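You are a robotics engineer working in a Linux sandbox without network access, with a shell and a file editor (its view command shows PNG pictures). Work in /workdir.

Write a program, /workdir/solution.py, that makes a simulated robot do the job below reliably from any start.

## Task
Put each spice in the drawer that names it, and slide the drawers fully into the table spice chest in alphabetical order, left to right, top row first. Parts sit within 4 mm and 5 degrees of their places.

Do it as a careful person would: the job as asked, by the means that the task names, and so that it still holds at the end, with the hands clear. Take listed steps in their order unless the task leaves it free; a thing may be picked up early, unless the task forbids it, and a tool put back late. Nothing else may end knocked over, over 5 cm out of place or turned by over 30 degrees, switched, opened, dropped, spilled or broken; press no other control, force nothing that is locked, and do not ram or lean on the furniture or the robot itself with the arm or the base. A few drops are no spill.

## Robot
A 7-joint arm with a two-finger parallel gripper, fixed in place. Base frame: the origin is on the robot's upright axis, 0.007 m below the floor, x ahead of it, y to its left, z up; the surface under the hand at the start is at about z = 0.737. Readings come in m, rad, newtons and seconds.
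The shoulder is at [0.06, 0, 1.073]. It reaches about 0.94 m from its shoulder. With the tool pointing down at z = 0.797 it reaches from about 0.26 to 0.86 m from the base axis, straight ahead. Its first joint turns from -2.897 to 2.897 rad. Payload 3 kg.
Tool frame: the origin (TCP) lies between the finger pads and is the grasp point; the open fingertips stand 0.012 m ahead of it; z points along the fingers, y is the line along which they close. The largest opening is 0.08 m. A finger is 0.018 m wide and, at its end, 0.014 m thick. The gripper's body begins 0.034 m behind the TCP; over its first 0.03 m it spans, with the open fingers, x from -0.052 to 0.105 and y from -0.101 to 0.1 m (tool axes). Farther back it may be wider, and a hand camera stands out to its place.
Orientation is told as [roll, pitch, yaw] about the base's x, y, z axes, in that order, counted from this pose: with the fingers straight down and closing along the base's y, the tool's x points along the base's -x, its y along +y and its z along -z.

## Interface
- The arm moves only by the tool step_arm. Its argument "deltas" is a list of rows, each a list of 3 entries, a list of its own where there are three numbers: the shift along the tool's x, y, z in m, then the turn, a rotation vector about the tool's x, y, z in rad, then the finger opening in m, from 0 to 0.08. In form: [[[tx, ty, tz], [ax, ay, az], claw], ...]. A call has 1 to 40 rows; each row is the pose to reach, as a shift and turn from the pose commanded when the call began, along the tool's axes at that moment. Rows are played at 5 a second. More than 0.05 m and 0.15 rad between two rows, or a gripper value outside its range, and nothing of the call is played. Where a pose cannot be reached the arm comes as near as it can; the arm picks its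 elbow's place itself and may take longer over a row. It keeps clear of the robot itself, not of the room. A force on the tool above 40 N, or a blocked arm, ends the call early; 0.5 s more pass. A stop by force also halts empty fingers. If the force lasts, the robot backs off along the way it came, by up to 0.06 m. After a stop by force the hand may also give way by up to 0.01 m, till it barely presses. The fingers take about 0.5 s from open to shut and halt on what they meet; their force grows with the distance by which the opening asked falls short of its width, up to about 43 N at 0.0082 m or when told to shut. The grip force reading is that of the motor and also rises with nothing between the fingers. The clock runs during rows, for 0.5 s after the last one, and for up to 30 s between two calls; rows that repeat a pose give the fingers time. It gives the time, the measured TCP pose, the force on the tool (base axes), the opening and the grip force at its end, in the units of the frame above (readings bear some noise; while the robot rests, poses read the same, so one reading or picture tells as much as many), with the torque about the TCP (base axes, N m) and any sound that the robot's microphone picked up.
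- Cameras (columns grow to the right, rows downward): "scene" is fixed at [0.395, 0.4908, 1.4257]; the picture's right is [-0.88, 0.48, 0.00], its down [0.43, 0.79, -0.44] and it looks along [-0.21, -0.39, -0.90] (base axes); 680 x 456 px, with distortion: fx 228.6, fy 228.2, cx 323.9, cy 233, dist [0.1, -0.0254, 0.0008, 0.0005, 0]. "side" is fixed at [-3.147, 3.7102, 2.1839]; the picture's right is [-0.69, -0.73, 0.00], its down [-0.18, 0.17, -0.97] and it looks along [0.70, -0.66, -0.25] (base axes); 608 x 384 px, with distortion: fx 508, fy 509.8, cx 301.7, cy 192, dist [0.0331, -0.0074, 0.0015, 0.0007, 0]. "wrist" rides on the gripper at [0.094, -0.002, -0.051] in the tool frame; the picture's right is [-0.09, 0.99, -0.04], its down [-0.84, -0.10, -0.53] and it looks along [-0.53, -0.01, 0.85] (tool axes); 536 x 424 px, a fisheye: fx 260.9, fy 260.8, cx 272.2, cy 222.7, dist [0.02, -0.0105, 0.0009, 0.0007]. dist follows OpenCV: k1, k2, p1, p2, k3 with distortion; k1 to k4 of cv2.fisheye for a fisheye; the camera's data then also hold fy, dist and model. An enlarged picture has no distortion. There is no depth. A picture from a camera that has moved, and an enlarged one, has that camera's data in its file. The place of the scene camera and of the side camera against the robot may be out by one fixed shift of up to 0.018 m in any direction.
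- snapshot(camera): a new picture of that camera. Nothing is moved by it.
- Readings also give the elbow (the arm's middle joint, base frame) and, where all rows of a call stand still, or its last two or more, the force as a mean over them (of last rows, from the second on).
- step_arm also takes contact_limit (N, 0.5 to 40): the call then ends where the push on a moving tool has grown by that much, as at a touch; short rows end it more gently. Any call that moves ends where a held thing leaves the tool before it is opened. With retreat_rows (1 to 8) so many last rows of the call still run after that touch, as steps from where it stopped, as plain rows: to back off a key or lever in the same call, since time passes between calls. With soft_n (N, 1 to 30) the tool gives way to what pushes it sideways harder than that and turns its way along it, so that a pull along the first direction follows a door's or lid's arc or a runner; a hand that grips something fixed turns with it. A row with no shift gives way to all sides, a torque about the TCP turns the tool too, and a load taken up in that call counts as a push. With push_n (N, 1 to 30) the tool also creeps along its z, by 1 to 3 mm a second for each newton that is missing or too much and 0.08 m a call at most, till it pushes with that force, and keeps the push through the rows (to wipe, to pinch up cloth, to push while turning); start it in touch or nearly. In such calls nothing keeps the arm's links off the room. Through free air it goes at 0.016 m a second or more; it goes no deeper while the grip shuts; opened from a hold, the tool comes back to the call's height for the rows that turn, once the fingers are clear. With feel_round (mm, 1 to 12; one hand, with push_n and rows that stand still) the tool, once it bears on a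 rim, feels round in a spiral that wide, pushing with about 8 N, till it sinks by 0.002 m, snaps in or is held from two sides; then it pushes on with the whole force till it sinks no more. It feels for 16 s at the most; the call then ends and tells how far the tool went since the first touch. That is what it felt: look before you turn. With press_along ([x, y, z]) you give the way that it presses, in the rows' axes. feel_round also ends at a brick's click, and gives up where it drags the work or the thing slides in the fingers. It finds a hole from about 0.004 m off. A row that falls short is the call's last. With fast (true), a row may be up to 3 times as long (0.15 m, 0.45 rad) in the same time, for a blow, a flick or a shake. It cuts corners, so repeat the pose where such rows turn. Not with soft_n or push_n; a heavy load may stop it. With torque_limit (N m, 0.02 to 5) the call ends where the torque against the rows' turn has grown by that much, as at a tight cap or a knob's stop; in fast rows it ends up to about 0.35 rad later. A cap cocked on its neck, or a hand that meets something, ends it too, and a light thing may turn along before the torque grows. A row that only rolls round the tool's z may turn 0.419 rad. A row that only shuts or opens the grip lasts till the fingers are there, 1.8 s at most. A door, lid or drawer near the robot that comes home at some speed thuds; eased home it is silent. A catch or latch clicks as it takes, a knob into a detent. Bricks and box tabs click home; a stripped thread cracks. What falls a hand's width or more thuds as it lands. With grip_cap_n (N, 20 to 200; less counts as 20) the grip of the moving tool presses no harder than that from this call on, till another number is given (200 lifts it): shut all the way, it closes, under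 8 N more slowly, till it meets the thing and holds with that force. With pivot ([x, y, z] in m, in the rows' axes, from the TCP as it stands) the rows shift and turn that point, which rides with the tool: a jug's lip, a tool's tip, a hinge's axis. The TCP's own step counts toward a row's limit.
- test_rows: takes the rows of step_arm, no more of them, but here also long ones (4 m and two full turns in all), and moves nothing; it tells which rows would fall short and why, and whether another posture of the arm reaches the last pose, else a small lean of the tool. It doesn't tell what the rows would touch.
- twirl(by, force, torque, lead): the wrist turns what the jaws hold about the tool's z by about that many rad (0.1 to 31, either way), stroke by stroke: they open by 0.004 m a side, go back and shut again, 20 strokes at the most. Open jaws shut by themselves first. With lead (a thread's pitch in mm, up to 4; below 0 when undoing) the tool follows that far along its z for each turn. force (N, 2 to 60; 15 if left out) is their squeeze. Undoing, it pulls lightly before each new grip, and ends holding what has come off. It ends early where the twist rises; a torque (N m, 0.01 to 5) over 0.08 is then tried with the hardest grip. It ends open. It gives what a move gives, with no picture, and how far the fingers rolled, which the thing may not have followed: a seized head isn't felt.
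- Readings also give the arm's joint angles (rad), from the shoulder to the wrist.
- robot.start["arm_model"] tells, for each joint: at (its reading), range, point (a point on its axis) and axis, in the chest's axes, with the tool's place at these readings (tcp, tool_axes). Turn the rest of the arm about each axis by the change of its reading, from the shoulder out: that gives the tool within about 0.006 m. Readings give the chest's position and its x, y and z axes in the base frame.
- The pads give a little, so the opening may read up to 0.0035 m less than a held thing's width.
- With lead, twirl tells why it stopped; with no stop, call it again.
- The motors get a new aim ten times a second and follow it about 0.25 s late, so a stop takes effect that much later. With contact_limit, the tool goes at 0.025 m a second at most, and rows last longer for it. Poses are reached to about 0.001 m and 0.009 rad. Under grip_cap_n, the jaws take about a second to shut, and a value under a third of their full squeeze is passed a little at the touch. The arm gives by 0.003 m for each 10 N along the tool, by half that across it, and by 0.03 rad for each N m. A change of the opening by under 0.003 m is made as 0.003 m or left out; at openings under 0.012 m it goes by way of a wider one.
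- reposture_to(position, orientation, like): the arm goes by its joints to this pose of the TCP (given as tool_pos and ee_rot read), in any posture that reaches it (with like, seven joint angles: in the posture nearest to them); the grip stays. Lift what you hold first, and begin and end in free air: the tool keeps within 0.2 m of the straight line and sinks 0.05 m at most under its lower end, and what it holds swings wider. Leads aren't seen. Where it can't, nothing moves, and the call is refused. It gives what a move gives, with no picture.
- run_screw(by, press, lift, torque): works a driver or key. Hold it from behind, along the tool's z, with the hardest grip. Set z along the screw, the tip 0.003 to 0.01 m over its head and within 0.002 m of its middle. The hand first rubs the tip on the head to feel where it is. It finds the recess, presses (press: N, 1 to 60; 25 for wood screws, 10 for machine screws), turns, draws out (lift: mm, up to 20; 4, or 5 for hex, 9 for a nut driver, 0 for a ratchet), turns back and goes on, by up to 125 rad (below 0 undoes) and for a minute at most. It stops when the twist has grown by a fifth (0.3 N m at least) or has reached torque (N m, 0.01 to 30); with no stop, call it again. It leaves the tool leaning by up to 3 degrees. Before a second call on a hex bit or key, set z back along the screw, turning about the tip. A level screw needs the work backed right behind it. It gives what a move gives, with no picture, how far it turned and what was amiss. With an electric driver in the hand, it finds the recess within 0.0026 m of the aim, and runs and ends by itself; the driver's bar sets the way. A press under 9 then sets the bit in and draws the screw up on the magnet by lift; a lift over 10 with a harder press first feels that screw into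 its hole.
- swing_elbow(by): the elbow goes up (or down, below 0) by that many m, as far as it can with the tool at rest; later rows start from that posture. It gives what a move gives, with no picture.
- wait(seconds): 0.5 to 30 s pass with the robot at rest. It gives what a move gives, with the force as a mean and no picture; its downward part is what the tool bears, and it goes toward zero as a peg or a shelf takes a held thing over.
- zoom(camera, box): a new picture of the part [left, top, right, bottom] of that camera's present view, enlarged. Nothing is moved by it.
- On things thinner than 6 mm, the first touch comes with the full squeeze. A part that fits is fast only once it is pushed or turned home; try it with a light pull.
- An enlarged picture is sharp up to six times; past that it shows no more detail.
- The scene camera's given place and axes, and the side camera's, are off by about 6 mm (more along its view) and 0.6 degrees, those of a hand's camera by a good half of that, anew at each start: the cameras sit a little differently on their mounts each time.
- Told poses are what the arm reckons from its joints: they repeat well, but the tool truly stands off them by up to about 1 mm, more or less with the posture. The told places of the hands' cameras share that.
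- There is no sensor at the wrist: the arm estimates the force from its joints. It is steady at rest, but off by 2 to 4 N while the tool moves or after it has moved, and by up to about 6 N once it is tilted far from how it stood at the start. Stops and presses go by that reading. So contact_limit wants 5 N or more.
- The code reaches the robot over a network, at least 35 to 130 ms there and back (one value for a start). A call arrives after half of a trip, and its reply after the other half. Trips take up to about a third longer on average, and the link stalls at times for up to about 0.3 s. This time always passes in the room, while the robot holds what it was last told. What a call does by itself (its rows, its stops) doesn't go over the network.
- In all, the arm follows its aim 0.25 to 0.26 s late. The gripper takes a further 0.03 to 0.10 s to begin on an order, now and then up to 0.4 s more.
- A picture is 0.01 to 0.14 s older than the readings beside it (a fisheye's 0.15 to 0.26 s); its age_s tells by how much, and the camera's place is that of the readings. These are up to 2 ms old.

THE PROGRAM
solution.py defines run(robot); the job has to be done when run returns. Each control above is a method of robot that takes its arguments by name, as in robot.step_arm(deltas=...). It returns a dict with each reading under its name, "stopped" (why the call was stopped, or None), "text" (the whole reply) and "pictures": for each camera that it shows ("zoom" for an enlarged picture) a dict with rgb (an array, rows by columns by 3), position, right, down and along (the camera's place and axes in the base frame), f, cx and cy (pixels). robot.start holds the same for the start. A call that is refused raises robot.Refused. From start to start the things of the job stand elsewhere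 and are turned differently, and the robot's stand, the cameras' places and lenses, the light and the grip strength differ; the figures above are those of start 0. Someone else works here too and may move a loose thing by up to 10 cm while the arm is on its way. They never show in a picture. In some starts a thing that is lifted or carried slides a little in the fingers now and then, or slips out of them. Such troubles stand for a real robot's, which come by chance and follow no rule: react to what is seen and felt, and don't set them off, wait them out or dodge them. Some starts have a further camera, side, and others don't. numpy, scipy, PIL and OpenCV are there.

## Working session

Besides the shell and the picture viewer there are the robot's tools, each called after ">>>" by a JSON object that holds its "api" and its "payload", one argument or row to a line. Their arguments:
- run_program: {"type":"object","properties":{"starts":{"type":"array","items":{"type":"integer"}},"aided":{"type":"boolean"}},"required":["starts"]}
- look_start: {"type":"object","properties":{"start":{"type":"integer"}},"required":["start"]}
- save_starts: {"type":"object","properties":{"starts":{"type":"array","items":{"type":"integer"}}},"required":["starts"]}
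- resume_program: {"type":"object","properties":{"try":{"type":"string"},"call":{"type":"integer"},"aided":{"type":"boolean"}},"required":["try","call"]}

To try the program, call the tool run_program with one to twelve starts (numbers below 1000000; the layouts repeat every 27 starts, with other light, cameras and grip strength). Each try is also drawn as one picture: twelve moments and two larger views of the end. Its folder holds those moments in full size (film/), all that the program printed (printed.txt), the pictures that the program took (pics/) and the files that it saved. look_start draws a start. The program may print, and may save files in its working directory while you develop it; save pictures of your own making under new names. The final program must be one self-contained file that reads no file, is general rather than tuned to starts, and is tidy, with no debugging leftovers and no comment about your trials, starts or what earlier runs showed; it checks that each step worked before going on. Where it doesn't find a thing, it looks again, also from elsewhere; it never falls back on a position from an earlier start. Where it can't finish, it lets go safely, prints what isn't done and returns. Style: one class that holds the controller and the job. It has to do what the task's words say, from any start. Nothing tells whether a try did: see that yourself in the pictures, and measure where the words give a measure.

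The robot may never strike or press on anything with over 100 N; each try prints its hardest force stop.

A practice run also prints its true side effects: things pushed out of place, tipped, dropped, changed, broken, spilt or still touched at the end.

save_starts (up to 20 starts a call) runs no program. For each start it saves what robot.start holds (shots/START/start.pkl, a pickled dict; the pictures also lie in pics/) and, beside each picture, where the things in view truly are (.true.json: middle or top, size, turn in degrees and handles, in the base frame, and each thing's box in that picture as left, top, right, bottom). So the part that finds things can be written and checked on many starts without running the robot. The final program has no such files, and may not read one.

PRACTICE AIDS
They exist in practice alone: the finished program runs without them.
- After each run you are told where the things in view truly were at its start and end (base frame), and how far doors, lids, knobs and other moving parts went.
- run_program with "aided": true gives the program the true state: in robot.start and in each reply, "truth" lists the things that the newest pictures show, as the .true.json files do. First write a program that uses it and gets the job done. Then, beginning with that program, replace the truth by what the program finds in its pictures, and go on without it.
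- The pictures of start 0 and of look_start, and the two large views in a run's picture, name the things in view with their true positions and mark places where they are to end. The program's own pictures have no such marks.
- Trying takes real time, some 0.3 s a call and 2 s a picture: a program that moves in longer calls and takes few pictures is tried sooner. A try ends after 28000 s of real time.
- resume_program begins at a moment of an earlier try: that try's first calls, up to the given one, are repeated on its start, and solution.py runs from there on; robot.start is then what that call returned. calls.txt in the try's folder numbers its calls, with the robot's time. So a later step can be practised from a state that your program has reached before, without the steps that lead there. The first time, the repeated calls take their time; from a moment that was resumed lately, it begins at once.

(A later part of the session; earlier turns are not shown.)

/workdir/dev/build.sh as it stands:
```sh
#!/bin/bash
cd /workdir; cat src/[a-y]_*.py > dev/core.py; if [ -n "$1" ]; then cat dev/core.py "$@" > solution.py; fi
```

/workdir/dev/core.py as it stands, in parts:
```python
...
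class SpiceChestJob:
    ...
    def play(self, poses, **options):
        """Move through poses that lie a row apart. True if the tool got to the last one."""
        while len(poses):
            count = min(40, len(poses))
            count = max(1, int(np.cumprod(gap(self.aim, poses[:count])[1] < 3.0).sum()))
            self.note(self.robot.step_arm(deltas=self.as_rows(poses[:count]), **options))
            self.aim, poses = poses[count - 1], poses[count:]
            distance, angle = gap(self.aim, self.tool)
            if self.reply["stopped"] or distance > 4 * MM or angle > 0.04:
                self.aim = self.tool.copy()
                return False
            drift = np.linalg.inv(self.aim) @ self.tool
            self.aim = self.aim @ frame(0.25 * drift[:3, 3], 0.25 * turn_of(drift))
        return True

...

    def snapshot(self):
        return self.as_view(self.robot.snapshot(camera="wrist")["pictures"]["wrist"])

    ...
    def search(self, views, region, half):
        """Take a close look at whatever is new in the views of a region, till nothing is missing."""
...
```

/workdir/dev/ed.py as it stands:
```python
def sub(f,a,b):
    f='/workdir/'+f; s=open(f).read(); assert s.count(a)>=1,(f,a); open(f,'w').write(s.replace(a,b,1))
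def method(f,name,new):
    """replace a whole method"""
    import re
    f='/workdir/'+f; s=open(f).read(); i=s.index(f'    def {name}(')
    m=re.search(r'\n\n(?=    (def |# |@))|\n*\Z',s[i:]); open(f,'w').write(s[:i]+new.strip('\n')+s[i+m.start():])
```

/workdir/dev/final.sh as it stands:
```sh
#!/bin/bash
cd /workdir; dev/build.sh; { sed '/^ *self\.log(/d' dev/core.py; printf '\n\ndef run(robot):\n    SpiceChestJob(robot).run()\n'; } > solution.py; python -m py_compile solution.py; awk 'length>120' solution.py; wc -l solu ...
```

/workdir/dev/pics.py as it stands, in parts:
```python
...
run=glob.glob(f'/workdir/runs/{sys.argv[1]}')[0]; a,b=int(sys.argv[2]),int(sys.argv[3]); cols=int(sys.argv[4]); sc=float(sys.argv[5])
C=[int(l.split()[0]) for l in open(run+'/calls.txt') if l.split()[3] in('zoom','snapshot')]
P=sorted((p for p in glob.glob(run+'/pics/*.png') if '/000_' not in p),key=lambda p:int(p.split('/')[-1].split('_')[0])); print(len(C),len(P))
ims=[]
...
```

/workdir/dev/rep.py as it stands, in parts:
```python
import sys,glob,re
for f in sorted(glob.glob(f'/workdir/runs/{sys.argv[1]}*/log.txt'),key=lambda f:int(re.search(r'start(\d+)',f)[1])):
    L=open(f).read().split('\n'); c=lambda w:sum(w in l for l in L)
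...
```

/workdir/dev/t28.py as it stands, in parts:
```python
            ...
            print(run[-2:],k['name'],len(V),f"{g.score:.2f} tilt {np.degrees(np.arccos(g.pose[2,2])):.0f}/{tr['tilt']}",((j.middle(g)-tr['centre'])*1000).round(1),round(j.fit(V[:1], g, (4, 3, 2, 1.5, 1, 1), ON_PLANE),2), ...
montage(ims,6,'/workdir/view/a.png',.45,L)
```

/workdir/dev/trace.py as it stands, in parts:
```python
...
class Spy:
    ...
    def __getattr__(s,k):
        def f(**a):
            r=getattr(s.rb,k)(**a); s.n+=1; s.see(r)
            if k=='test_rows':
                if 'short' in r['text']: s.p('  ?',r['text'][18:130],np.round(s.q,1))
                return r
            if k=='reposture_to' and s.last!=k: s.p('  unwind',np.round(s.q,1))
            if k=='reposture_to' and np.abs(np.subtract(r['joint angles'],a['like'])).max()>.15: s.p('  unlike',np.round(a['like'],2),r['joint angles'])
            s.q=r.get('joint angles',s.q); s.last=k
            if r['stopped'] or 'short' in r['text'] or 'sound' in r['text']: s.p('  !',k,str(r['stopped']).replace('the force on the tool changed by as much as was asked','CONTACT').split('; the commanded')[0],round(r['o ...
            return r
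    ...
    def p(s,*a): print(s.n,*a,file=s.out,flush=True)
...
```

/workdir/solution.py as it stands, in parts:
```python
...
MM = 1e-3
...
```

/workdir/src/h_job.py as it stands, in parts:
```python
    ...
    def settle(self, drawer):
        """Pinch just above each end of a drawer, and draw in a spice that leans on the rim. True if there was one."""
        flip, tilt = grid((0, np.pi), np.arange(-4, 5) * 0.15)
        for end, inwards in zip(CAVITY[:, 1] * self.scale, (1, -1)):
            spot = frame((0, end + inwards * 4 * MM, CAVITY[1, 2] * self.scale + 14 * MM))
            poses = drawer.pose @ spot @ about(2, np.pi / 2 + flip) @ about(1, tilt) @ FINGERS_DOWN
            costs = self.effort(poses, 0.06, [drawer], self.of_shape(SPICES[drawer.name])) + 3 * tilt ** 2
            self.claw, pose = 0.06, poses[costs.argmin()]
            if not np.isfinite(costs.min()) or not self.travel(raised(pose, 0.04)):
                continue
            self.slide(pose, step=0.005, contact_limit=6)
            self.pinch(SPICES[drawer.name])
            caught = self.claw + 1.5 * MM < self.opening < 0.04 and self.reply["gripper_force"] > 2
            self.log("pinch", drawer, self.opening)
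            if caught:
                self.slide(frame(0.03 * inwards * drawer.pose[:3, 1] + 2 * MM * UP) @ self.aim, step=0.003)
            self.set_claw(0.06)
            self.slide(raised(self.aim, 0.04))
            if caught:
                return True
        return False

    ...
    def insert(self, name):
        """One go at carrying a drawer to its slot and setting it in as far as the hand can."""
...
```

```bash
cd /workdir && python - <<'EOF'
import sys; sys.path.insert(0,'dev')
from ed import *
sub('src/h_job.py','CAVITY[1, 2] * self.scale + 14 * MM','CAVITY[1, 2] * self.scale + 15 * MM')
EOF
dev/final.sh; cp solution.py cache/final_042.py; python - <<'EOF'
import ast,re
s=open('/workdir/solution.py').read(); t=ast.parse(s)
names=[n.name for n in ast.walk(t) if isinstance(n,(ast.FunctionDef,ast.ClassDef))]+[a.asname or a.name for n in t.body if isinstance(n,(ast.Import,ast.ImportFrom)) for a in n.names]+[x.id for n in t.body if isinstance(n,ast.Assign) for x in n.targets]
print([n for n in names if len(re.findall(r'\b'+n+r'\b',s))<2])
for f in ast.walk(t):
    if isinstance(f,ast.FunctionDef):
        st={n.id for n in ast.walk(f) if isinstance(n,ast.Name) and isinstance(n.ctx,ast.Store)}|{a.arg for a in f.args.args}; ld={n.id for n in ast.walk(f) if isinstance(n,ast.Name) and isinstance(n.ctx,ast.Load)}
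        if st-ld-{'_'}: print(f.name,st-ld-{'_'})
EOF
```

```text
1813 solution.py
['__init__']
```

>>> {"api": "run_program", "payload": {
  "starts": [80,81,82,83,84,85,86]
}}

```text
start 80: the program ran to its end; ended at 850 s after 575 calls; force stops 0; side effects: none; picture: runs/042_start80/film.png
truly, at the start (base frame, m): chilli spice drawer middle [0.543, -0.334, 0.752], turned 86.0 degrees; dried chilli middle [0.83, 0.256, 0.752], turned -12.0 degrees; cinnamon spice drawer middle [0.513, 0.417, 0.752], turned -13.0 degrees; cinnamon bundle middle [0.67, -0.325, 0.744], turned 118.0 degrees; garlic spice drawer middle [0.569, -0.205, 0.752], turned 174.0 degrees; small garlic bulb middle [0.504, 0.024, 0.748], turned 66.0 degrees; ginger spice drawer middle [0.57, -0.029, 0.752], turned 154.0 degrees; ginger root middle [0.705, 0.401, 0.742], turned 42.0 degrees; nutmeg spice drawer middle [0.552, 0.289, 0.752], turned -63.0 degrees; large nutmeg middle [0.754, 0.201, 0.754], turned 169.0 degrees; turmeric spice drawer middle [0.52, 0.167, 0.752], turned -109.0 degrees; turmeric finger middle [0.635, -0.08, 0.742], turned 158.0 degrees; table spice chest middle [0.722, 0.014, 0.795], turned -34.0 degrees
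truly, at the end (base frame, m): chilli spice drawer middle [0.671, 0.037, 0.826], turned -34.0 degrees; cinnamon spice drawer middle [0.716, 0.006, 0.826], turned -34.0 degrees; garlic spice drawer middle [0.762, -0.025, 0.826], turned -34.0 degrees; ginger spice drawer middle [0.671, 0.037, 0.784], turned -34.0 degrees; nutmeg spice drawer middle [0.716, 0.006, 0.784], turned -34.0 degrees; turmeric spice drawer middle [0.762, -0.025, 0.784], turned -34.0 degrees; table spice chest middle [0.722, 0.014, 0.795], turned -34.0 degrees
Setback (insert, nutmeg): it slipped out of the fingers

start 81: the program ran to its end; ended at 799 s after 545 calls; force stops 0; side effects: none; picture: runs/042_start81/film.png
truly, at the start (base frame, m): chilli spice drawer middle [0.344, 0.567, 0.754], turned 82.0 degrees; dried chilli middle [0.454, 0.614, 0.754], turned 141.0 degrees; cinnamon spice drawer middle [0.86, 0.078, 0.754], turned 148.0 degrees; cinnamon bundle middle [0.605, 0.319, 0.746], turned -80.0 degrees; garlic spice drawer middle [0.495, 0.357, 0.754], turned 170.0 degrees; small garlic bulb middle [0.774, 0.021, 0.75], turned -132.0 degrees; ginger spice drawer middle [0.279, 0.393, 0.754], turned -90.0 degrees; ginger root middle [0.564, 0.411, 0.744], turned -27.0 degrees; nutmeg spice drawer middle [0.646, 0.119, 0.754], turned -107.0 degrees; large nutmeg middle [0.6, 0.59, 0.746], turned -153.0 degrees; turmeric spice drawer middle [0.518, 0.199, 0.754], turned -105.0 degrees; turmeric finger middle [0.829, 0.182, 0.744], turned -138.0 degrees
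truly, at the end (base frame, m): chilli spice drawer middle [0.619, 0.48, 0.829], turned -47.0 degrees; cinnamon spice drawer middle [0.657, 0.438, 0.829], turned -47.0 degrees; garlic spice drawer middle [0.696, 0.397, 0.829], turned -47.0 degrees; ginger spice drawer middle [0.619, 0.479, 0.786], turned -47.0 degrees; nutmeg spice drawer middle [0.658, 0.438, 0.786], turned -47.0 degrees; turmeric spice drawer middle [0.696, 0.397, 0.786], turned -47.0 degrees; table spice chest middle [0.665, 0.445, 0.798], turned -47.0 degrees
Setback (insert, turmeric): the arm does not get there
Setback (push home, turmeric): the arm does not get there

start 82: the program ran to its end; ended at 913 s after 534 calls; force stops 0; side effects: none; picture: runs/042_start82/film.png
truly, at the start (base frame, m): chilli spice drawer middle [0.544, -0.129, 0.751], turned 54.0 degrees; dried chilli middle [0.751, 0.56, 0.751], turned -7.0 degrees; cinnamon spice drawer middle [0.476, 0.702, 0.751], turned 136.0 degrees; cinnamon bundle middle [0.798, 0.193, 0.754], turned 70.0 degrees; garlic spice drawer middle [0.524, 0.263, 0.751], turned 144.0 degrees; small garlic bulb middle [0.687, -0.074, 0.747], turned -45.0 degrees; ginger spice drawer middle [0.398, 0.493, 0.751], turned 59.0 degrees; ginger root middle [0.64, 0.604, 0.752], turned 61.0 degrees; nutmeg spice drawer middle [0.547, 0.504, 0.751], turned 27.0 degrees; large nutmeg middle [0.566, 0.383, 0.744], turned 48.0 degrees; turmeric spice drawer middle [0.5, 0.034, 0.751], turned -180.0 degrees; turmeric finger middle [0.641, 0.084, 0.742], turned 159.0 degrees
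truly, at the end (base frame, m): chilli spice drawer middle [0.752, 0.38, 0.825], turned -135.0 degrees; cinnamon spice drawer middle [0.713, 0.342, 0.825], turned -135.0 degrees; garlic spice drawer middle [0.675, 0.303, 0.825], turned -135.0 degrees; ginger spice drawer middle [0.752, 0.38, 0.783], turned -135.0 degrees; nutmeg spice drawer middle [0.713, 0.341, 0.783], turned -135.0 degrees; turmeric spice drawer middle [0.674, 0.302, 0.783], turned -135.0 degrees; table spice chest middle [0.72, 0.334, 0.794], turned -135.0 degrees

start 83: the program ran to its end; ended at 882 s after 556 calls; force stops 0; side effects: none; picture: runs/042_start83/film.png
truly, at the start (base frame, m): chilli spice drawer middle [0.791, 0.395, 0.75], turned -160.0 degrees; dried chilli middle [0.8, 0.202, 0.751], turned -158.0 degrees; cinnamon spice drawer middle [0.439, -0.316, 0.75], turned -164.0 degrees; cinnamon bundle middle [0.711, -0.339, 0.753], turned -171.0 degrees; garlic spice drawer middle [0.535, 0.252, 0.75], turned -168.0 degrees; small garlic bulb middle [0.804, -0.218, 0.746], turned -178.0 degrees; ginger spice drawer middle [0.539, -0.176, 0.75], turned -94.0 degrees; ginger root middle [0.517, 0.084, 0.741], turned 97.0 degrees; nutmeg spice drawer middle [0.533, 0.0, 0.75], turned 142.0 degrees; large nutmeg middle [0.603, 0.399, 0.743], turned -141.0 degrees; turmeric spice drawer middle [0.543, -0.491, 0.75], turned 162.0 degrees; turmeric finger middle [0.568, -0.117, 0.74], turned -131.0 degrees
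truly, at the end (base frame, m): chilli spice drawer middle [0.676, -0.041, 0.827], turned -43.0 degrees; cinnamon spice drawer middle [0.718, -0.081, 0.827], turned -44.0 degrees; garlic spice drawer middle [0.759, -0.12, 0.827], turned -43.0 degrees; ginger spice drawer middle [0.676, -0.041, 0.784], turned -43.0 degrees; nutmeg spice drawer middle [0.717, -0.08, 0.784], turned -43.0 degrees; turmeric spice drawer middle [0.76, -0.121, 0.784], turned -43.0 degrees; table spice chest middle [0.725, -0.073, 0.795], turned -43.0 degrees
Setback (fill, chilli): it slipped out of the fingers

start 84: the program ran to its end; ended at 841 s after 544 calls; force stops 0; side effects: none; picture: runs/042_start84/film.png
truly, at the start (base frame, m): chilli spice drawer middle [0.672, -0.072, 0.751], turned -91.0 degrees; dried chilli middle [0.713, 0.43, 0.75], turned -68.0 degrees; cinnamon spice drawer middle [0.495, 0.059, 0.751], turned -102.0 degrees; cinnamon bundle middle [0.614, -0.146, 0.744], turned -85.0 degrees; garlic spice drawer middle [0.513, 0.318, 0.751], turned -86.0 degrees; small garlic bulb middle [0.87, -0.117, 0.756], turned -149.0 degrees; ginger spice drawer middle [0.533, 0.225, 0.751], turned 84.0 degrees; ginger root middle [0.625, 0.503, 0.742], turned -124.0 degrees; nutmeg spice drawer middle [0.526, 0.555, 0.751], turned -160.0 degrees; large nutmeg middle [0.641, 0.126, 0.744], turned 29.0 degrees; turmeric spice drawer middle [0.495, -0.149, 0.751], turned -60.0 degrees; turmeric finger middle [0.703, -0.26, 0.741], turned 112.0 degrees
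truly, at the end (base frame, m): chilli spice drawer middle [0.691, 0.198, 0.824], turned -45.0 degrees; cinnamon spice drawer middle [0.729, 0.159, 0.824], turned -45.0 degrees; garlic spice drawer middle [0.767, 0.12, 0.824], turned -45.0 degrees; ginger spice drawer middle [0.69, 0.198, 0.782], turned -45.0 degrees; nutmeg spice drawer middle [0.729, 0.159, 0.782], turned -45.0 degrees; turmeric spice drawer middle [0.767, 0.121, 0.782], turned -45.0 degrees; table spice chest middle [0.736, 0.166, 0.793], turned -45.0 degrees

start 85: the program ran to its end; ended at 1087 s after 707 calls; force stops 0; side effects: none; picture: runs/042_start85/film.png
truly, at the start (base frame, m): chilli spice drawer middle [0.569, 0.369, 0.739], turned 73.0 degrees; cinnamon spice drawer middle [0.516, 0.0, 0.739], turned 153.0 degrees; cinnamon bundle middle [0.683, -0.403, 0.732], turned 83.0 degrees; garlic spice drawer middle [0.524, -0.118, 0.739], turned 71.0 degrees; small garlic bulb middle [0.798, -0.048, 0.735], turned 129.0 degrees; ginger spice drawer middle [0.388, -0.39, 0.739], turned 169.0 degrees; ginger root middle [0.679, 0.381, 0.73], turned 145.0 degrees; nutmeg spice drawer middle [0.644, -0.196, 0.739], turned -137.0 degrees; turmeric spice drawer middle [0.589, 0.193, 0.739], turned 103.0 degrees; turmeric finger middle [0.721, -0.193, 0.739], turned -118.0 degrees; table spice chest middle [0.708, -0.008, 0.783], turned -88.0 degrees
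truly, at the end (base frame, m): chilli spice drawer middle [0.698, 0.046, 0.814], turned -89.0 degrees; cinnamon spice drawer middle [0.699, -0.008, 0.814], turned -89.0 degrees; garlic spice drawer middle [0.701, -0.062, 0.814], turned -89.0 degrees; ginger spice drawer middle [0.698, 0.048, 0.771], turned -89.0 degrees; nutmeg spice drawer middle [0.699, -0.007, 0.771], turned -89.0 degrees; turmeric spice drawer middle [0.7, -0.063, 0.771], turned -89.0 degrees; table spice chest middle [0.71, -0.008, 0.783], turned -89.0 degrees

start 86: the program ran to its end; ended at 748 s after 495 calls; force stops 0; side effects: none; picture: runs/042_start86/film.png
truly, at the start (base frame, m): chilli spice drawer middle [0.5, 0.516, 0.754], turned -56.0 degrees; dried chilli middle [0.71, 0.422, 0.754], turned 82.0 degrees; cinnamon spice drawer middle [0.501, 0.036, 0.754], turned 137.0 degrees; cinnamon bundle middle [0.83, -0.227, 0.746], turned -77.0 degrees; garlic spice drawer middle [0.375, 0.521, 0.754], turned -103.0 degrees; small garlic bulb middle [0.574, 0.217, 0.75], turned 101.0 degrees; ginger spice drawer middle [0.508, -0.107, 0.754], turned 105.0 degrees; ginger root middle [0.757, 0.532, 0.744], turned -153.0 degrees; nutmeg spice drawer middle [0.645, -0.105, 0.754], turned 9.0 degrees; large nutmeg middle [0.651, 0.491, 0.757], turned 22.0 degrees; turmeric spice drawer middle [0.548, 0.309, 0.754], turned -13.0 degrees; turmeric finger middle [0.655, 0.055, 0.744], turned -92.0 degrees
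truly, at the end (base frame, m): chilli spice drawer middle [0.68, 0.207, 0.829], turned -36.0 degrees; cinnamon spice drawer middle [0.726, 0.173, 0.829], turned -36.0 degrees; garlic spice drawer middle [0.77, 0.14, 0.829], turned -36.0 degrees; ginger spice drawer middle [0.68, 0.206, 0.786], turned -36.0 degrees; nutmeg spice drawer middle [0.725, 0.173, 0.786], turned -36.0 degrees; turmeric spice drawer middle [0.77, 0.14, 0.786], turned -36.0 degrees; table spice chest middle [0.731, 0.181, 0.797], turned -36.0 degrees
```

```bash
cd /workdir && cat > dev/check.py <<'EOF'
"""the last top picture of each drawer before it went into the chest, one row per start"""
import sys,glob,cv2,re,numpy as np
rows=[]; S=150
for run in sorted((r for a in sys.argv[1:] for r in glob.glob(f'/workdir/runs/{a}*')),key=lambda f:int(re.search(r'start(\d+)',f)[1])):
    s=''.join({'step_arm':'s','zoom':'Z','test_rows':'t','snapshot':'N','reposture_to':'r'}[l.split()[3]] for l in open(run+'/calls.txt'))
    P=sorted((p for p in glob.glob(run+'/pics/*.png') if '/000_' not in p),key=lambda p:int(p.split('/')[-1].split('_')[0])); P=dict(zip([i for i,c in enumerate(s) if c in 'ZN'],P))
    ims=[]
    for m in re.finditer('Zsssss[tr]',s):
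        i=s.rfind('ZN',0,m.start()); im=cv2.imread(P[i]); h,w=im.shape[:2]; r=int(min(h,w)*.36); im=cv2.resize(im[h//2-r:h//2+r,w//2-r:w//2+r],(S,S),interpolation=cv2.INTER_AREA)
        im=(255*(im/255)**.7).astype(np.uint8); cv2.putText(im,f"{run.split('start')[1]}:{i}",(2,11),0,.4,(0,0,255),1); ims.append(im)
    ims=ims[-7:]; rows.append(np.hstack(ims+[np.zeros((S,S,3),np.uint8)]*(7-len(ims))))
cv2.imwrite('/workdir/view/a.png',np.vstack(rows))
EOF
python dev/check.py 042; dev/build.sh dev/trace.py
```

```text
(no output)
```

View /workdir/view/a.png

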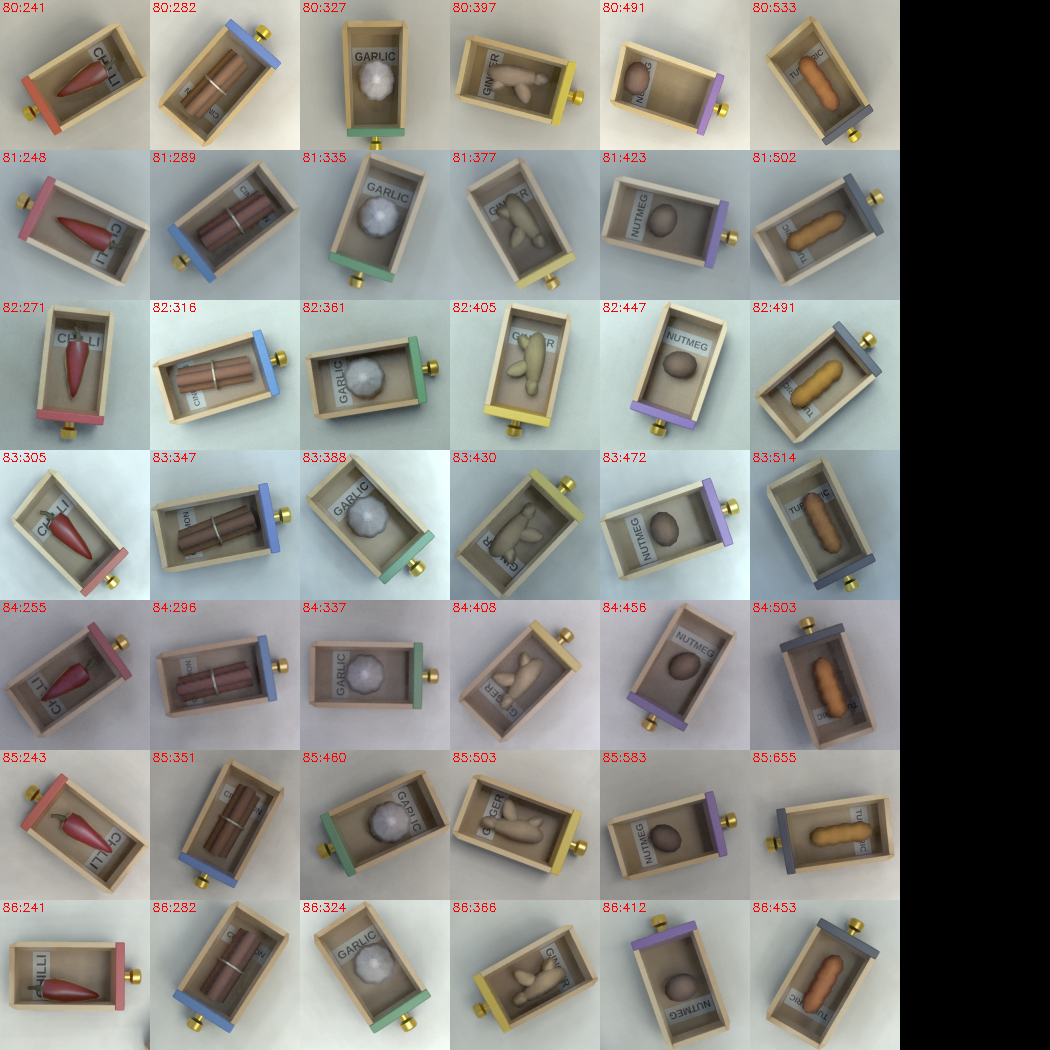

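```bash
cd /workdir && dev/final.sh; cmp solution.py cache/final_042.py && echo same; wc -l solution.py; ls runs | tail -10
```

```text
1813 solution.py
same
1813 solution.py
041_start77
041_start78
041_start79
042_start80
042_start81
042_start82
042_start83
042_start84
042_start85
042_start86
```

>>> {"api": "run_program", "payload": {
  "starts": [87,88,89,90,91,92,93]
}}

```text
start 87: the program ran to its end; ended at 843 s after 545 calls; force stops 0; side effects: none; picture: runs/043_start87/film.png
truly, at the start (base frame, m): chilli spice drawer middle [0.496, -0.356, 0.744], turned -161.0 degrees; dried chilli middle [0.781, 0.212, 0.743], turned 150.0 degrees; cinnamon spice drawer middle [0.527, -0.01, 0.744], turned 91.0 degrees; cinnamon bundle middle [0.626, -0.266, 0.746], turned -142.0 degrees; garlic spice drawer middle [0.519, 0.348, 0.744], turned -111.0 degrees; small garlic bulb middle [0.668, -0.318, 0.749], turned 110.0 degrees; ginger spice drawer middle [0.598, 0.124, 0.744], turned -83.0 degrees; ginger root middle [0.783, 0.399, 0.735], turned -90.0 degrees; nutmeg spice drawer middle [0.532, 0.214, 0.744], turned 82.0 degrees; large nutmeg middle [0.541, 0.05, 0.736], turned 142.0 degrees; turmeric spice drawer middle [0.379, -0.089, 0.744], turned -95.0 degrees; turmeric finger middle [0.785, -0.174, 0.734], turned -87.0 degrees; beech spice board middle [0.649, -0.331, 0.731], turned -93.0 degrees
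truly, at the end (base frame, m): chilli spice drawer middle [0.739, 0.033, 0.823], turned -139.0 degrees; cinnamon spice drawer middle [0.695, -0.005, 0.823], turned -139.0 degrees; garlic spice drawer middle [0.652, -0.043, 0.823], turned -139.0 degrees; ginger spice drawer middle [0.739, 0.033, 0.778], turned -139.0 degrees; nutmeg spice drawer middle [0.695, -0.005, 0.778], turned -139.0 degrees; turmeric spice drawer middle [0.651, -0.044, 0.778], turned -139.0 degrees; table spice chest middle [0.702, -0.014, 0.79], turned -139.0 degrees

start 88: the program ran to its end; ended at 826 s after 515 calls; force stops 0; side effects: none; picture: runs/043_start88/film.png
truly, at the start (base frame, m): chilli spice drawer middle [0.579, -0.078, 0.749], turned -18.0 degrees; dried chilli middle [0.725, 0.528, 0.747], turned -107.0 degrees; cinnamon spice drawer middle [0.368, 0.075, 0.749], turned -6.0 degrees; cinnamon bundle middle [0.577, 0.154, 0.741], turned 21.0 degrees; garlic spice drawer middle [0.568, 0.42, 0.749], turned -153.0 degrees; small garlic bulb middle [0.784, -0.048, 0.744], turned 131.0 degrees; ginger spice drawer middle [0.493, 0.081, 0.749], turned 107.0 degrees; ginger root middle [0.526, 0.636, 0.739], turned -150.0 degrees; nutmeg spice drawer middle [0.48, 0.546, 0.749], turned 106.0 degrees; large nutmeg middle [0.755, 0.359, 0.741], turned 156.0 degrees; turmeric spice drawer middle [0.484, 0.363, 0.749], turned 156.0 degrees; turmeric finger middle [0.48, -0.096, 0.739], turned 13.0 degrees; table spice chest middle [0.679, 0.274, 0.792], turned -50.0 degrees
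truly, at the end (base frame, m): chilli spice drawer middle [0.636, 0.31, 0.823], turned -50.0 degrees; cinnamon spice drawer middle [0.672, 0.267, 0.823], turned -50.0 degrees; garlic spice drawer middle [0.708, 0.225, 0.823], turned -50.0 degrees; ginger spice drawer middle [0.636, 0.31, 0.781], turned -50.0 degrees; nutmeg spice drawer middle [0.671, 0.268, 0.781], turned -50.0 degrees; turmeric spice drawer middle [0.707, 0.225, 0.781], turned -50.0 degrees; table spice chest middle [0.68, 0.274, 0.792], turned -50.0 degrees

start 89: the program ran to its end; ended at 788 s after 511 calls; force stops 0; side effects: none; picture: runs/043_start89/film.png
truly, at the start (base frame, m): chilli spice drawer middle [0.595, -0.289, 0.748], turned -99.0 degrees; dried chilli middle [0.833, 0.28, 0.748], turned 153.0 degrees; cinnamon spice drawer middle [0.605, -0.185, 0.748], turned -117.0 degrees; cinnamon bundle middle [0.78, -0.146, 0.746], turned -174.0 degrees; garlic spice drawer middle [0.623, 0.371, 0.748], turned -72.0 degrees; small garlic bulb middle [0.615, 0.099, 0.744], turned 129.0 degrees; ginger spice drawer middle [0.408, 0.073, 0.748], turned -42.0 degrees; ginger root middle [0.564, 0.476, 0.739], turned 159.0 degrees; nutmeg spice drawer middle [0.628, 0.234, 0.748], turned 122.0 degrees; large nutmeg middle [0.53, 0.082, 0.741], turned 148.0 degrees; turmeric spice drawer middle [0.457, -0.296, 0.748], turned -103.0 degrees; turmeric finger middle [0.497, -0.144, 0.738], turned 5.0 degrees; table spice chest middle [0.706, 0.014, 0.792], turned -150.0 degrees
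truly, at the end (base frame, m): chilli spice drawer middle [0.75, 0.051, 0.824], turned -150.0 degrees; cinnamon spice drawer middle [0.701, 0.023, 0.824], turned -150.0 degrees; garlic spice drawer middle [0.652, -0.004, 0.824], turned -150.0 degrees; ginger spice drawer middle [0.749, 0.051, 0.781], turned -150.0 degrees; nutmeg spice drawer middle [0.7, 0.023, 0.781], turned -150.0 degrees; turmeric spice drawer middle [0.651, -0.005, 0.781], turned -150.0 degrees; table spice chest middle [0.706, 0.014, 0.792], turned -150.0 degrees

start 90: the program ran to its end; ended at 836 s after 567 calls; force stops 0; side effects: none; picture: runs/043_start90/film.png
truly, at the start (base frame, m): chilli spice drawer middle [0.555, -0.047, 0.754], turned 87.0 degrees; dried chilli middle [0.775, 0.337, 0.754], turned -124.0 degrees; cinnamon spice drawer middle [0.565, -0.251, 0.754], turned 78.0 degrees; cinnamon bundle middle [0.74, -0.236, 0.756], turned -49.0 degrees; garlic spice drawer middle [0.38, 0.204, 0.754], turned -5.0 degrees; small garlic bulb middle [0.613, 0.022, 0.749], turned -56.0 degrees; ginger spice drawer middle [0.517, 0.048, 0.754], turned 49.0 degrees; ginger root middle [0.677, 0.454, 0.744], turned -111.0 degrees; nutmeg spice drawer middle [0.535, -0.14, 0.754], turned 83.0 degrees; large nutmeg middle [0.514, 0.503, 0.746], turned 82.0 degrees; turmeric spice drawer middle [0.568, 0.337, 0.754], turned -132.0 degrees; turmeric finger middle [0.774, -0.094, 0.743], turned -19.0 degrees; table spice chest middle [0.704, 0.052, 0.8], turned -69.0 degrees
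truly, at the end (base frame, m): chilli spice drawer middle [0.673, 0.104, 0.833], turned -70.0 degrees; cinnamon spice drawer middle [0.694, 0.048, 0.833], turned -70.0 degrees; garlic spice drawer middle [0.715, -0.008, 0.833], turned -70.0 degrees; ginger spice drawer middle [0.673, 0.103, 0.788], turned -70.0 degrees; nutmeg spice drawer middle [0.694, 0.047, 0.788], turned -70.0 degrees; turmeric spice drawer middle [0.714, -0.007, 0.788], turned -70.0 degrees; table spice chest middle [0.704, 0.052, 0.8], turned -70.0 degrees

start 91: the program ran to its end; ended at 866 s after 576 calls; force stops 0; side effects: none; picture: runs/043_start91/film.png
truly, at the start (base frame, m): chilli spice drawer middle [0.539, 0.132, 0.74], turned -164.0 degrees; dried chilli middle [0.759, 0.342, 0.74], turned 70.0 degrees; cinnamon spice drawer middle [0.487, 0.41, 0.74], turned -143.0 degrees; cinnamon bundle middle [0.643, -0.401, 0.732], turned 103.0 degrees; garlic spice drawer middle [0.596, 0.261, 0.74], turned -131.0 degrees; small garlic bulb middle [0.924, -0.15, 0.746], turned 39.0 degrees; ginger spice drawer middle [0.745, -0.207, 0.74], turned -102.0 degrees; ginger root middle [0.877, 0.291, 0.73], turned 55.0 degrees; nutmeg spice drawer middle [0.654, -0.022, 0.74], turned -25.0 degrees; large nutmeg middle [0.694, 0.165, 0.732], turned 180.0 degrees; turmeric spice drawer middle [0.507, -0.01, 0.74], turned 99.0 degrees; turmeric finger middle [0.665, -0.13, 0.73], turned 76.0 degrees; table spice chest middle [0.799, 0.06, 0.784], turned -62.0 degrees
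truly, at the end (base frame, m): chilli spice drawer middle [0.764, 0.105, 0.815], turned -62.0 degrees; cinnamon spice drawer middle [0.79, 0.054, 0.815], turned -62.0 degrees; garlic spice drawer middle [0.816, 0.005, 0.815], turned -62.0 degrees; ginger spice drawer middle [0.763, 0.105, 0.772], turned -62.0 degrees; nutmeg spice drawer middle [0.79, 0.055, 0.772], turned -62.0 degrees; turmeric spice drawer middle [0.816, 0.005, 0.772], turned -62.0 degrees; table spice chest middle [0.799, 0.06, 0.784], turned -62.0 degrees
Setback (insert, nutmeg): the arm does not get there

start 92: the program ran to its end; ended at 837 s after 522 calls; force stops 1, the hardest at 40 N; side effects: none; picture: runs/043_start92/film.png
truly, at the start (base frame, m): chilli spice drawer middle [0.367, 0.285, 0.744], turned -81.0 degrees; dried chilli middle [0.618, 0.516, 0.744], turned -6.0 degrees; cinnamon spice drawer middle [0.491, -0.21, 0.744], turned -155.0 degrees; cinnamon bundle middle [0.832, 0.141, 0.735], turned -78.0 degrees; garlic spice drawer middle [0.62, 0.084, 0.744], turned -34.0 degrees; small garlic bulb middle [0.571, 0.216, 0.74], turned 149.0 degrees; ginger spice drawer middle [0.574, -0.06, 0.744], turned 51.0 degrees; ginger root middle [0.768, 0.422, 0.735], turned -28.0 degrees; nutmeg spice drawer middle [0.429, 0.671, 0.744], turned -121.0 degrees; large nutmeg middle [0.61, 0.666, 0.737], turned -148.0 degrees; turmeric spice drawer middle [0.422, 0.56, 0.744], turned -108.0 degrees; turmeric finger middle [0.68, -0.15, 0.735], turned -121.0 degrees
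truly, at the end (base frame, m): chilli spice drawer middle [0.659, 0.322, 0.82], turned -70.0 degrees; cinnamon spice drawer middle [0.678, 0.269, 0.82], turned -70.0 degrees; garlic spice drawer middle [0.698, 0.216, 0.82], turned -70.0 degrees; ginger spice drawer middle [0.658, 0.323, 0.777], turned -70.0 degrees; nutmeg spice drawer middle [0.678, 0.27, 0.777], turned -70.0 degrees; turmeric spice drawer middle [0.698, 0.217, 0.777], turned -70.0 degrees; table spice chest middle [0.688, 0.273, 0.789], turned -70.0 degrees

start 93: the program ran to its end; ended at 768 s after 498 calls; force stops 0; side effects: none; picture: runs/043_start93/film.png
truly, at the start (base frame, m): chilli spice drawer middle [0.525, 0.072, 0.745], turned 160.0 degrees; dried chilli middle [0.809, 0.299, 0.744], turned -79.0 degrees; cinnamon spice drawer middle [0.574, -0.372, 0.745], turned -92.0 degrees; cinnamon bundle middle [0.746, -0.39, 0.737], turned -21.0 degrees; garlic spice drawer middle [0.687, 0.299, 0.745], turned -70.0 degrees; small garlic bulb middle [0.829, -0.123, 0.742], turned -173.0 degrees; ginger spice drawer middle [0.505, -0.054, 0.745], turned -88.0 degrees; ginger root middle [0.602, 0.125, 0.735], turned -57.0 degrees; nutmeg spice drawer middle [0.473, -0.227, 0.745], turned -106.0 degrees; large nutmeg middle [0.833, 0.397, 0.737], turned -153.0 degrees; turmeric spice drawer middle [0.457, 0.402, 0.745], turned -50.0 degrees; turmeric finger middle [0.625, 0.057, 0.735], turned 125.0 degrees
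truly, at the end (base frame, m): chilli spice drawer middle [0.765, 0.091, 0.821], turned -133.0 degrees; cinnamon spice drawer middle [0.725, 0.049, 0.821], turned -133.0 degrees; garlic spice drawer middle [0.686, 0.008, 0.821], turned -133.0 degrees; ginger spice drawer middle [0.764, 0.09, 0.777], turned -133.0 degrees; nutmeg spice drawer middle [0.726, 0.049, 0.777], turned -133.0 degrees; turmeric spice drawer middle [0.687, 0.008, 0.777], turned -133.0 degrees; table spice chest middle [0.733, 0.042, 0.789], turned -133.0 degrees
```

```bash
cd /workdir && python dev/check.py 043; cat dev/check.py; ls runs/043_start92; grep -n -i "force\|stop" runs/043_start92/calls.txt | head; head -5 runs/043_start92/calls.txt
```

```text
"""the last top picture of each drawer before it went into the chest, one row per start"""
import sys,glob,cv2,re,numpy as np
rows=[]; S=150
for run in sorted((r for a in sys.argv[1:] for r in glob.glob(f'/workdir/runs/{a}*')),key=lambda f:int(re.search(r'start(\d+)',f)[1])):
    s=''.join({'step_arm':'s','zoom':'Z','test_rows':'t','snapshot':'N','reposture_to':'r'}[l.split()[3]] for l in open(run+'/calls.txt'))
    P=sorted((p for p in glob.glob(run+'/pics/*.png') if '/000_' not in p),key=lambda p:int(p.split('/')[-1].split('_')[0])); P=dict(zip([i for i,c in enumerate(s) if c in 'ZN'],P))
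    ims=[]
    for m in re.finditer('Zsssss[tr]',s):
        i=s.rfind('ZN',0,m.start()); im=cv2.imread(P[i]); h,w=im.shape[:2]; r=int(min(h,w)*.36); im=cv2.resize(im[h//2-r:h//2+r,w//2-r:w//2+r],(S,S),interpolation=cv2.INTER_AREA)
        im=(255*(im/255)**.7).astype(np.uint8); cv2.putText(im,f"{run.split('start')[1]}:{i}",(2,11),0,.4,(0,0,255),1); ims.append(im)
    ims=ims[-7:]; rows.append(np.hstack(ims+[np.zeros((S,S,3),np.uint8)]*(7-len(ims))))
cv2.imwrite('/workdir/view/a.png',np.vstack(rows))
calls.txt
film
film.png
pics
printed.txt
solution.py
1 0.3 s test_rows
2 3.4 s step_arm
3 3.6 s snapshot
4 3.8 s test_rows
5 8.8 s step_arm
```

View /workdir/view/a.png

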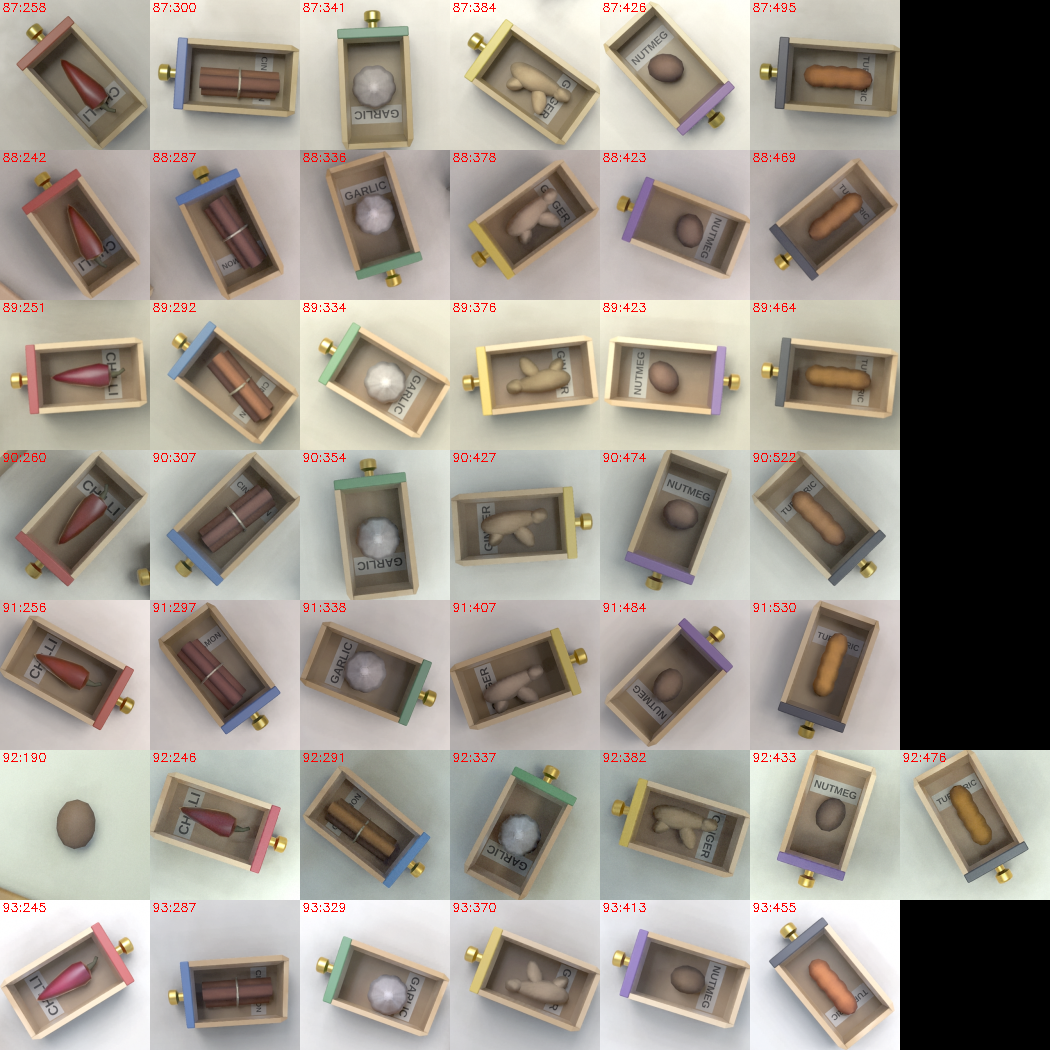

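```bash
cd /workdir && cat runs/043_start92/printed.txt; awk '{print NF}' runs/043_start92/calls.txt | sort | uniq -c; sed -n 180,215p runs/043_start92/calls.txt; wc -l src/*
```

```text
    522 4
180 270.6 s test_rows
181 270.7 s zoom
182 271.9 s step_arm
183 274.5 s step_arm
184 275.8 s step_arm
185 277.2 s step_arm
186 277.4 s test_rows
187 279.4 s step_arm
188 279.6 s zoom
189 280.0 s test_rows
190 285.3 s step_arm
191 285.4 s zoom
192 285.6 s snapshot
193 287.7 s test_rows
194 293.9 s step_arm
195 298.8 s step_arm
196 298.9 s test_rows
197 299.0 s zoom
198 301.2 s step_arm
199 303.7 s step_arm
200 305.0 s step_arm
201 307.2 s step_arm
202 309.1 s step_arm
203 309.8 s test_rows
204 313.0 s step_arm
205 313.2 s test_rows
206 313.3 s zoom
207 314.6 s step_arm
208 318.1 s step_arm
209 319.5 s step_arm
210 321.2 s step_arm
211 321.3 s test_rows
212 323.4 s step_arm
213 323.5 s zoom
214 323.8 s test_rows
215 329.4 s step_arm
   117 src/a_head.py
   154 src/b_models.py
   419 src/c_arm.py
    77 src/d_table.py
   224 src/e_sight.py
   290 src/f_find.py
   201 src/g_plan.py
   343 src/h_job.py
  1825 total
```

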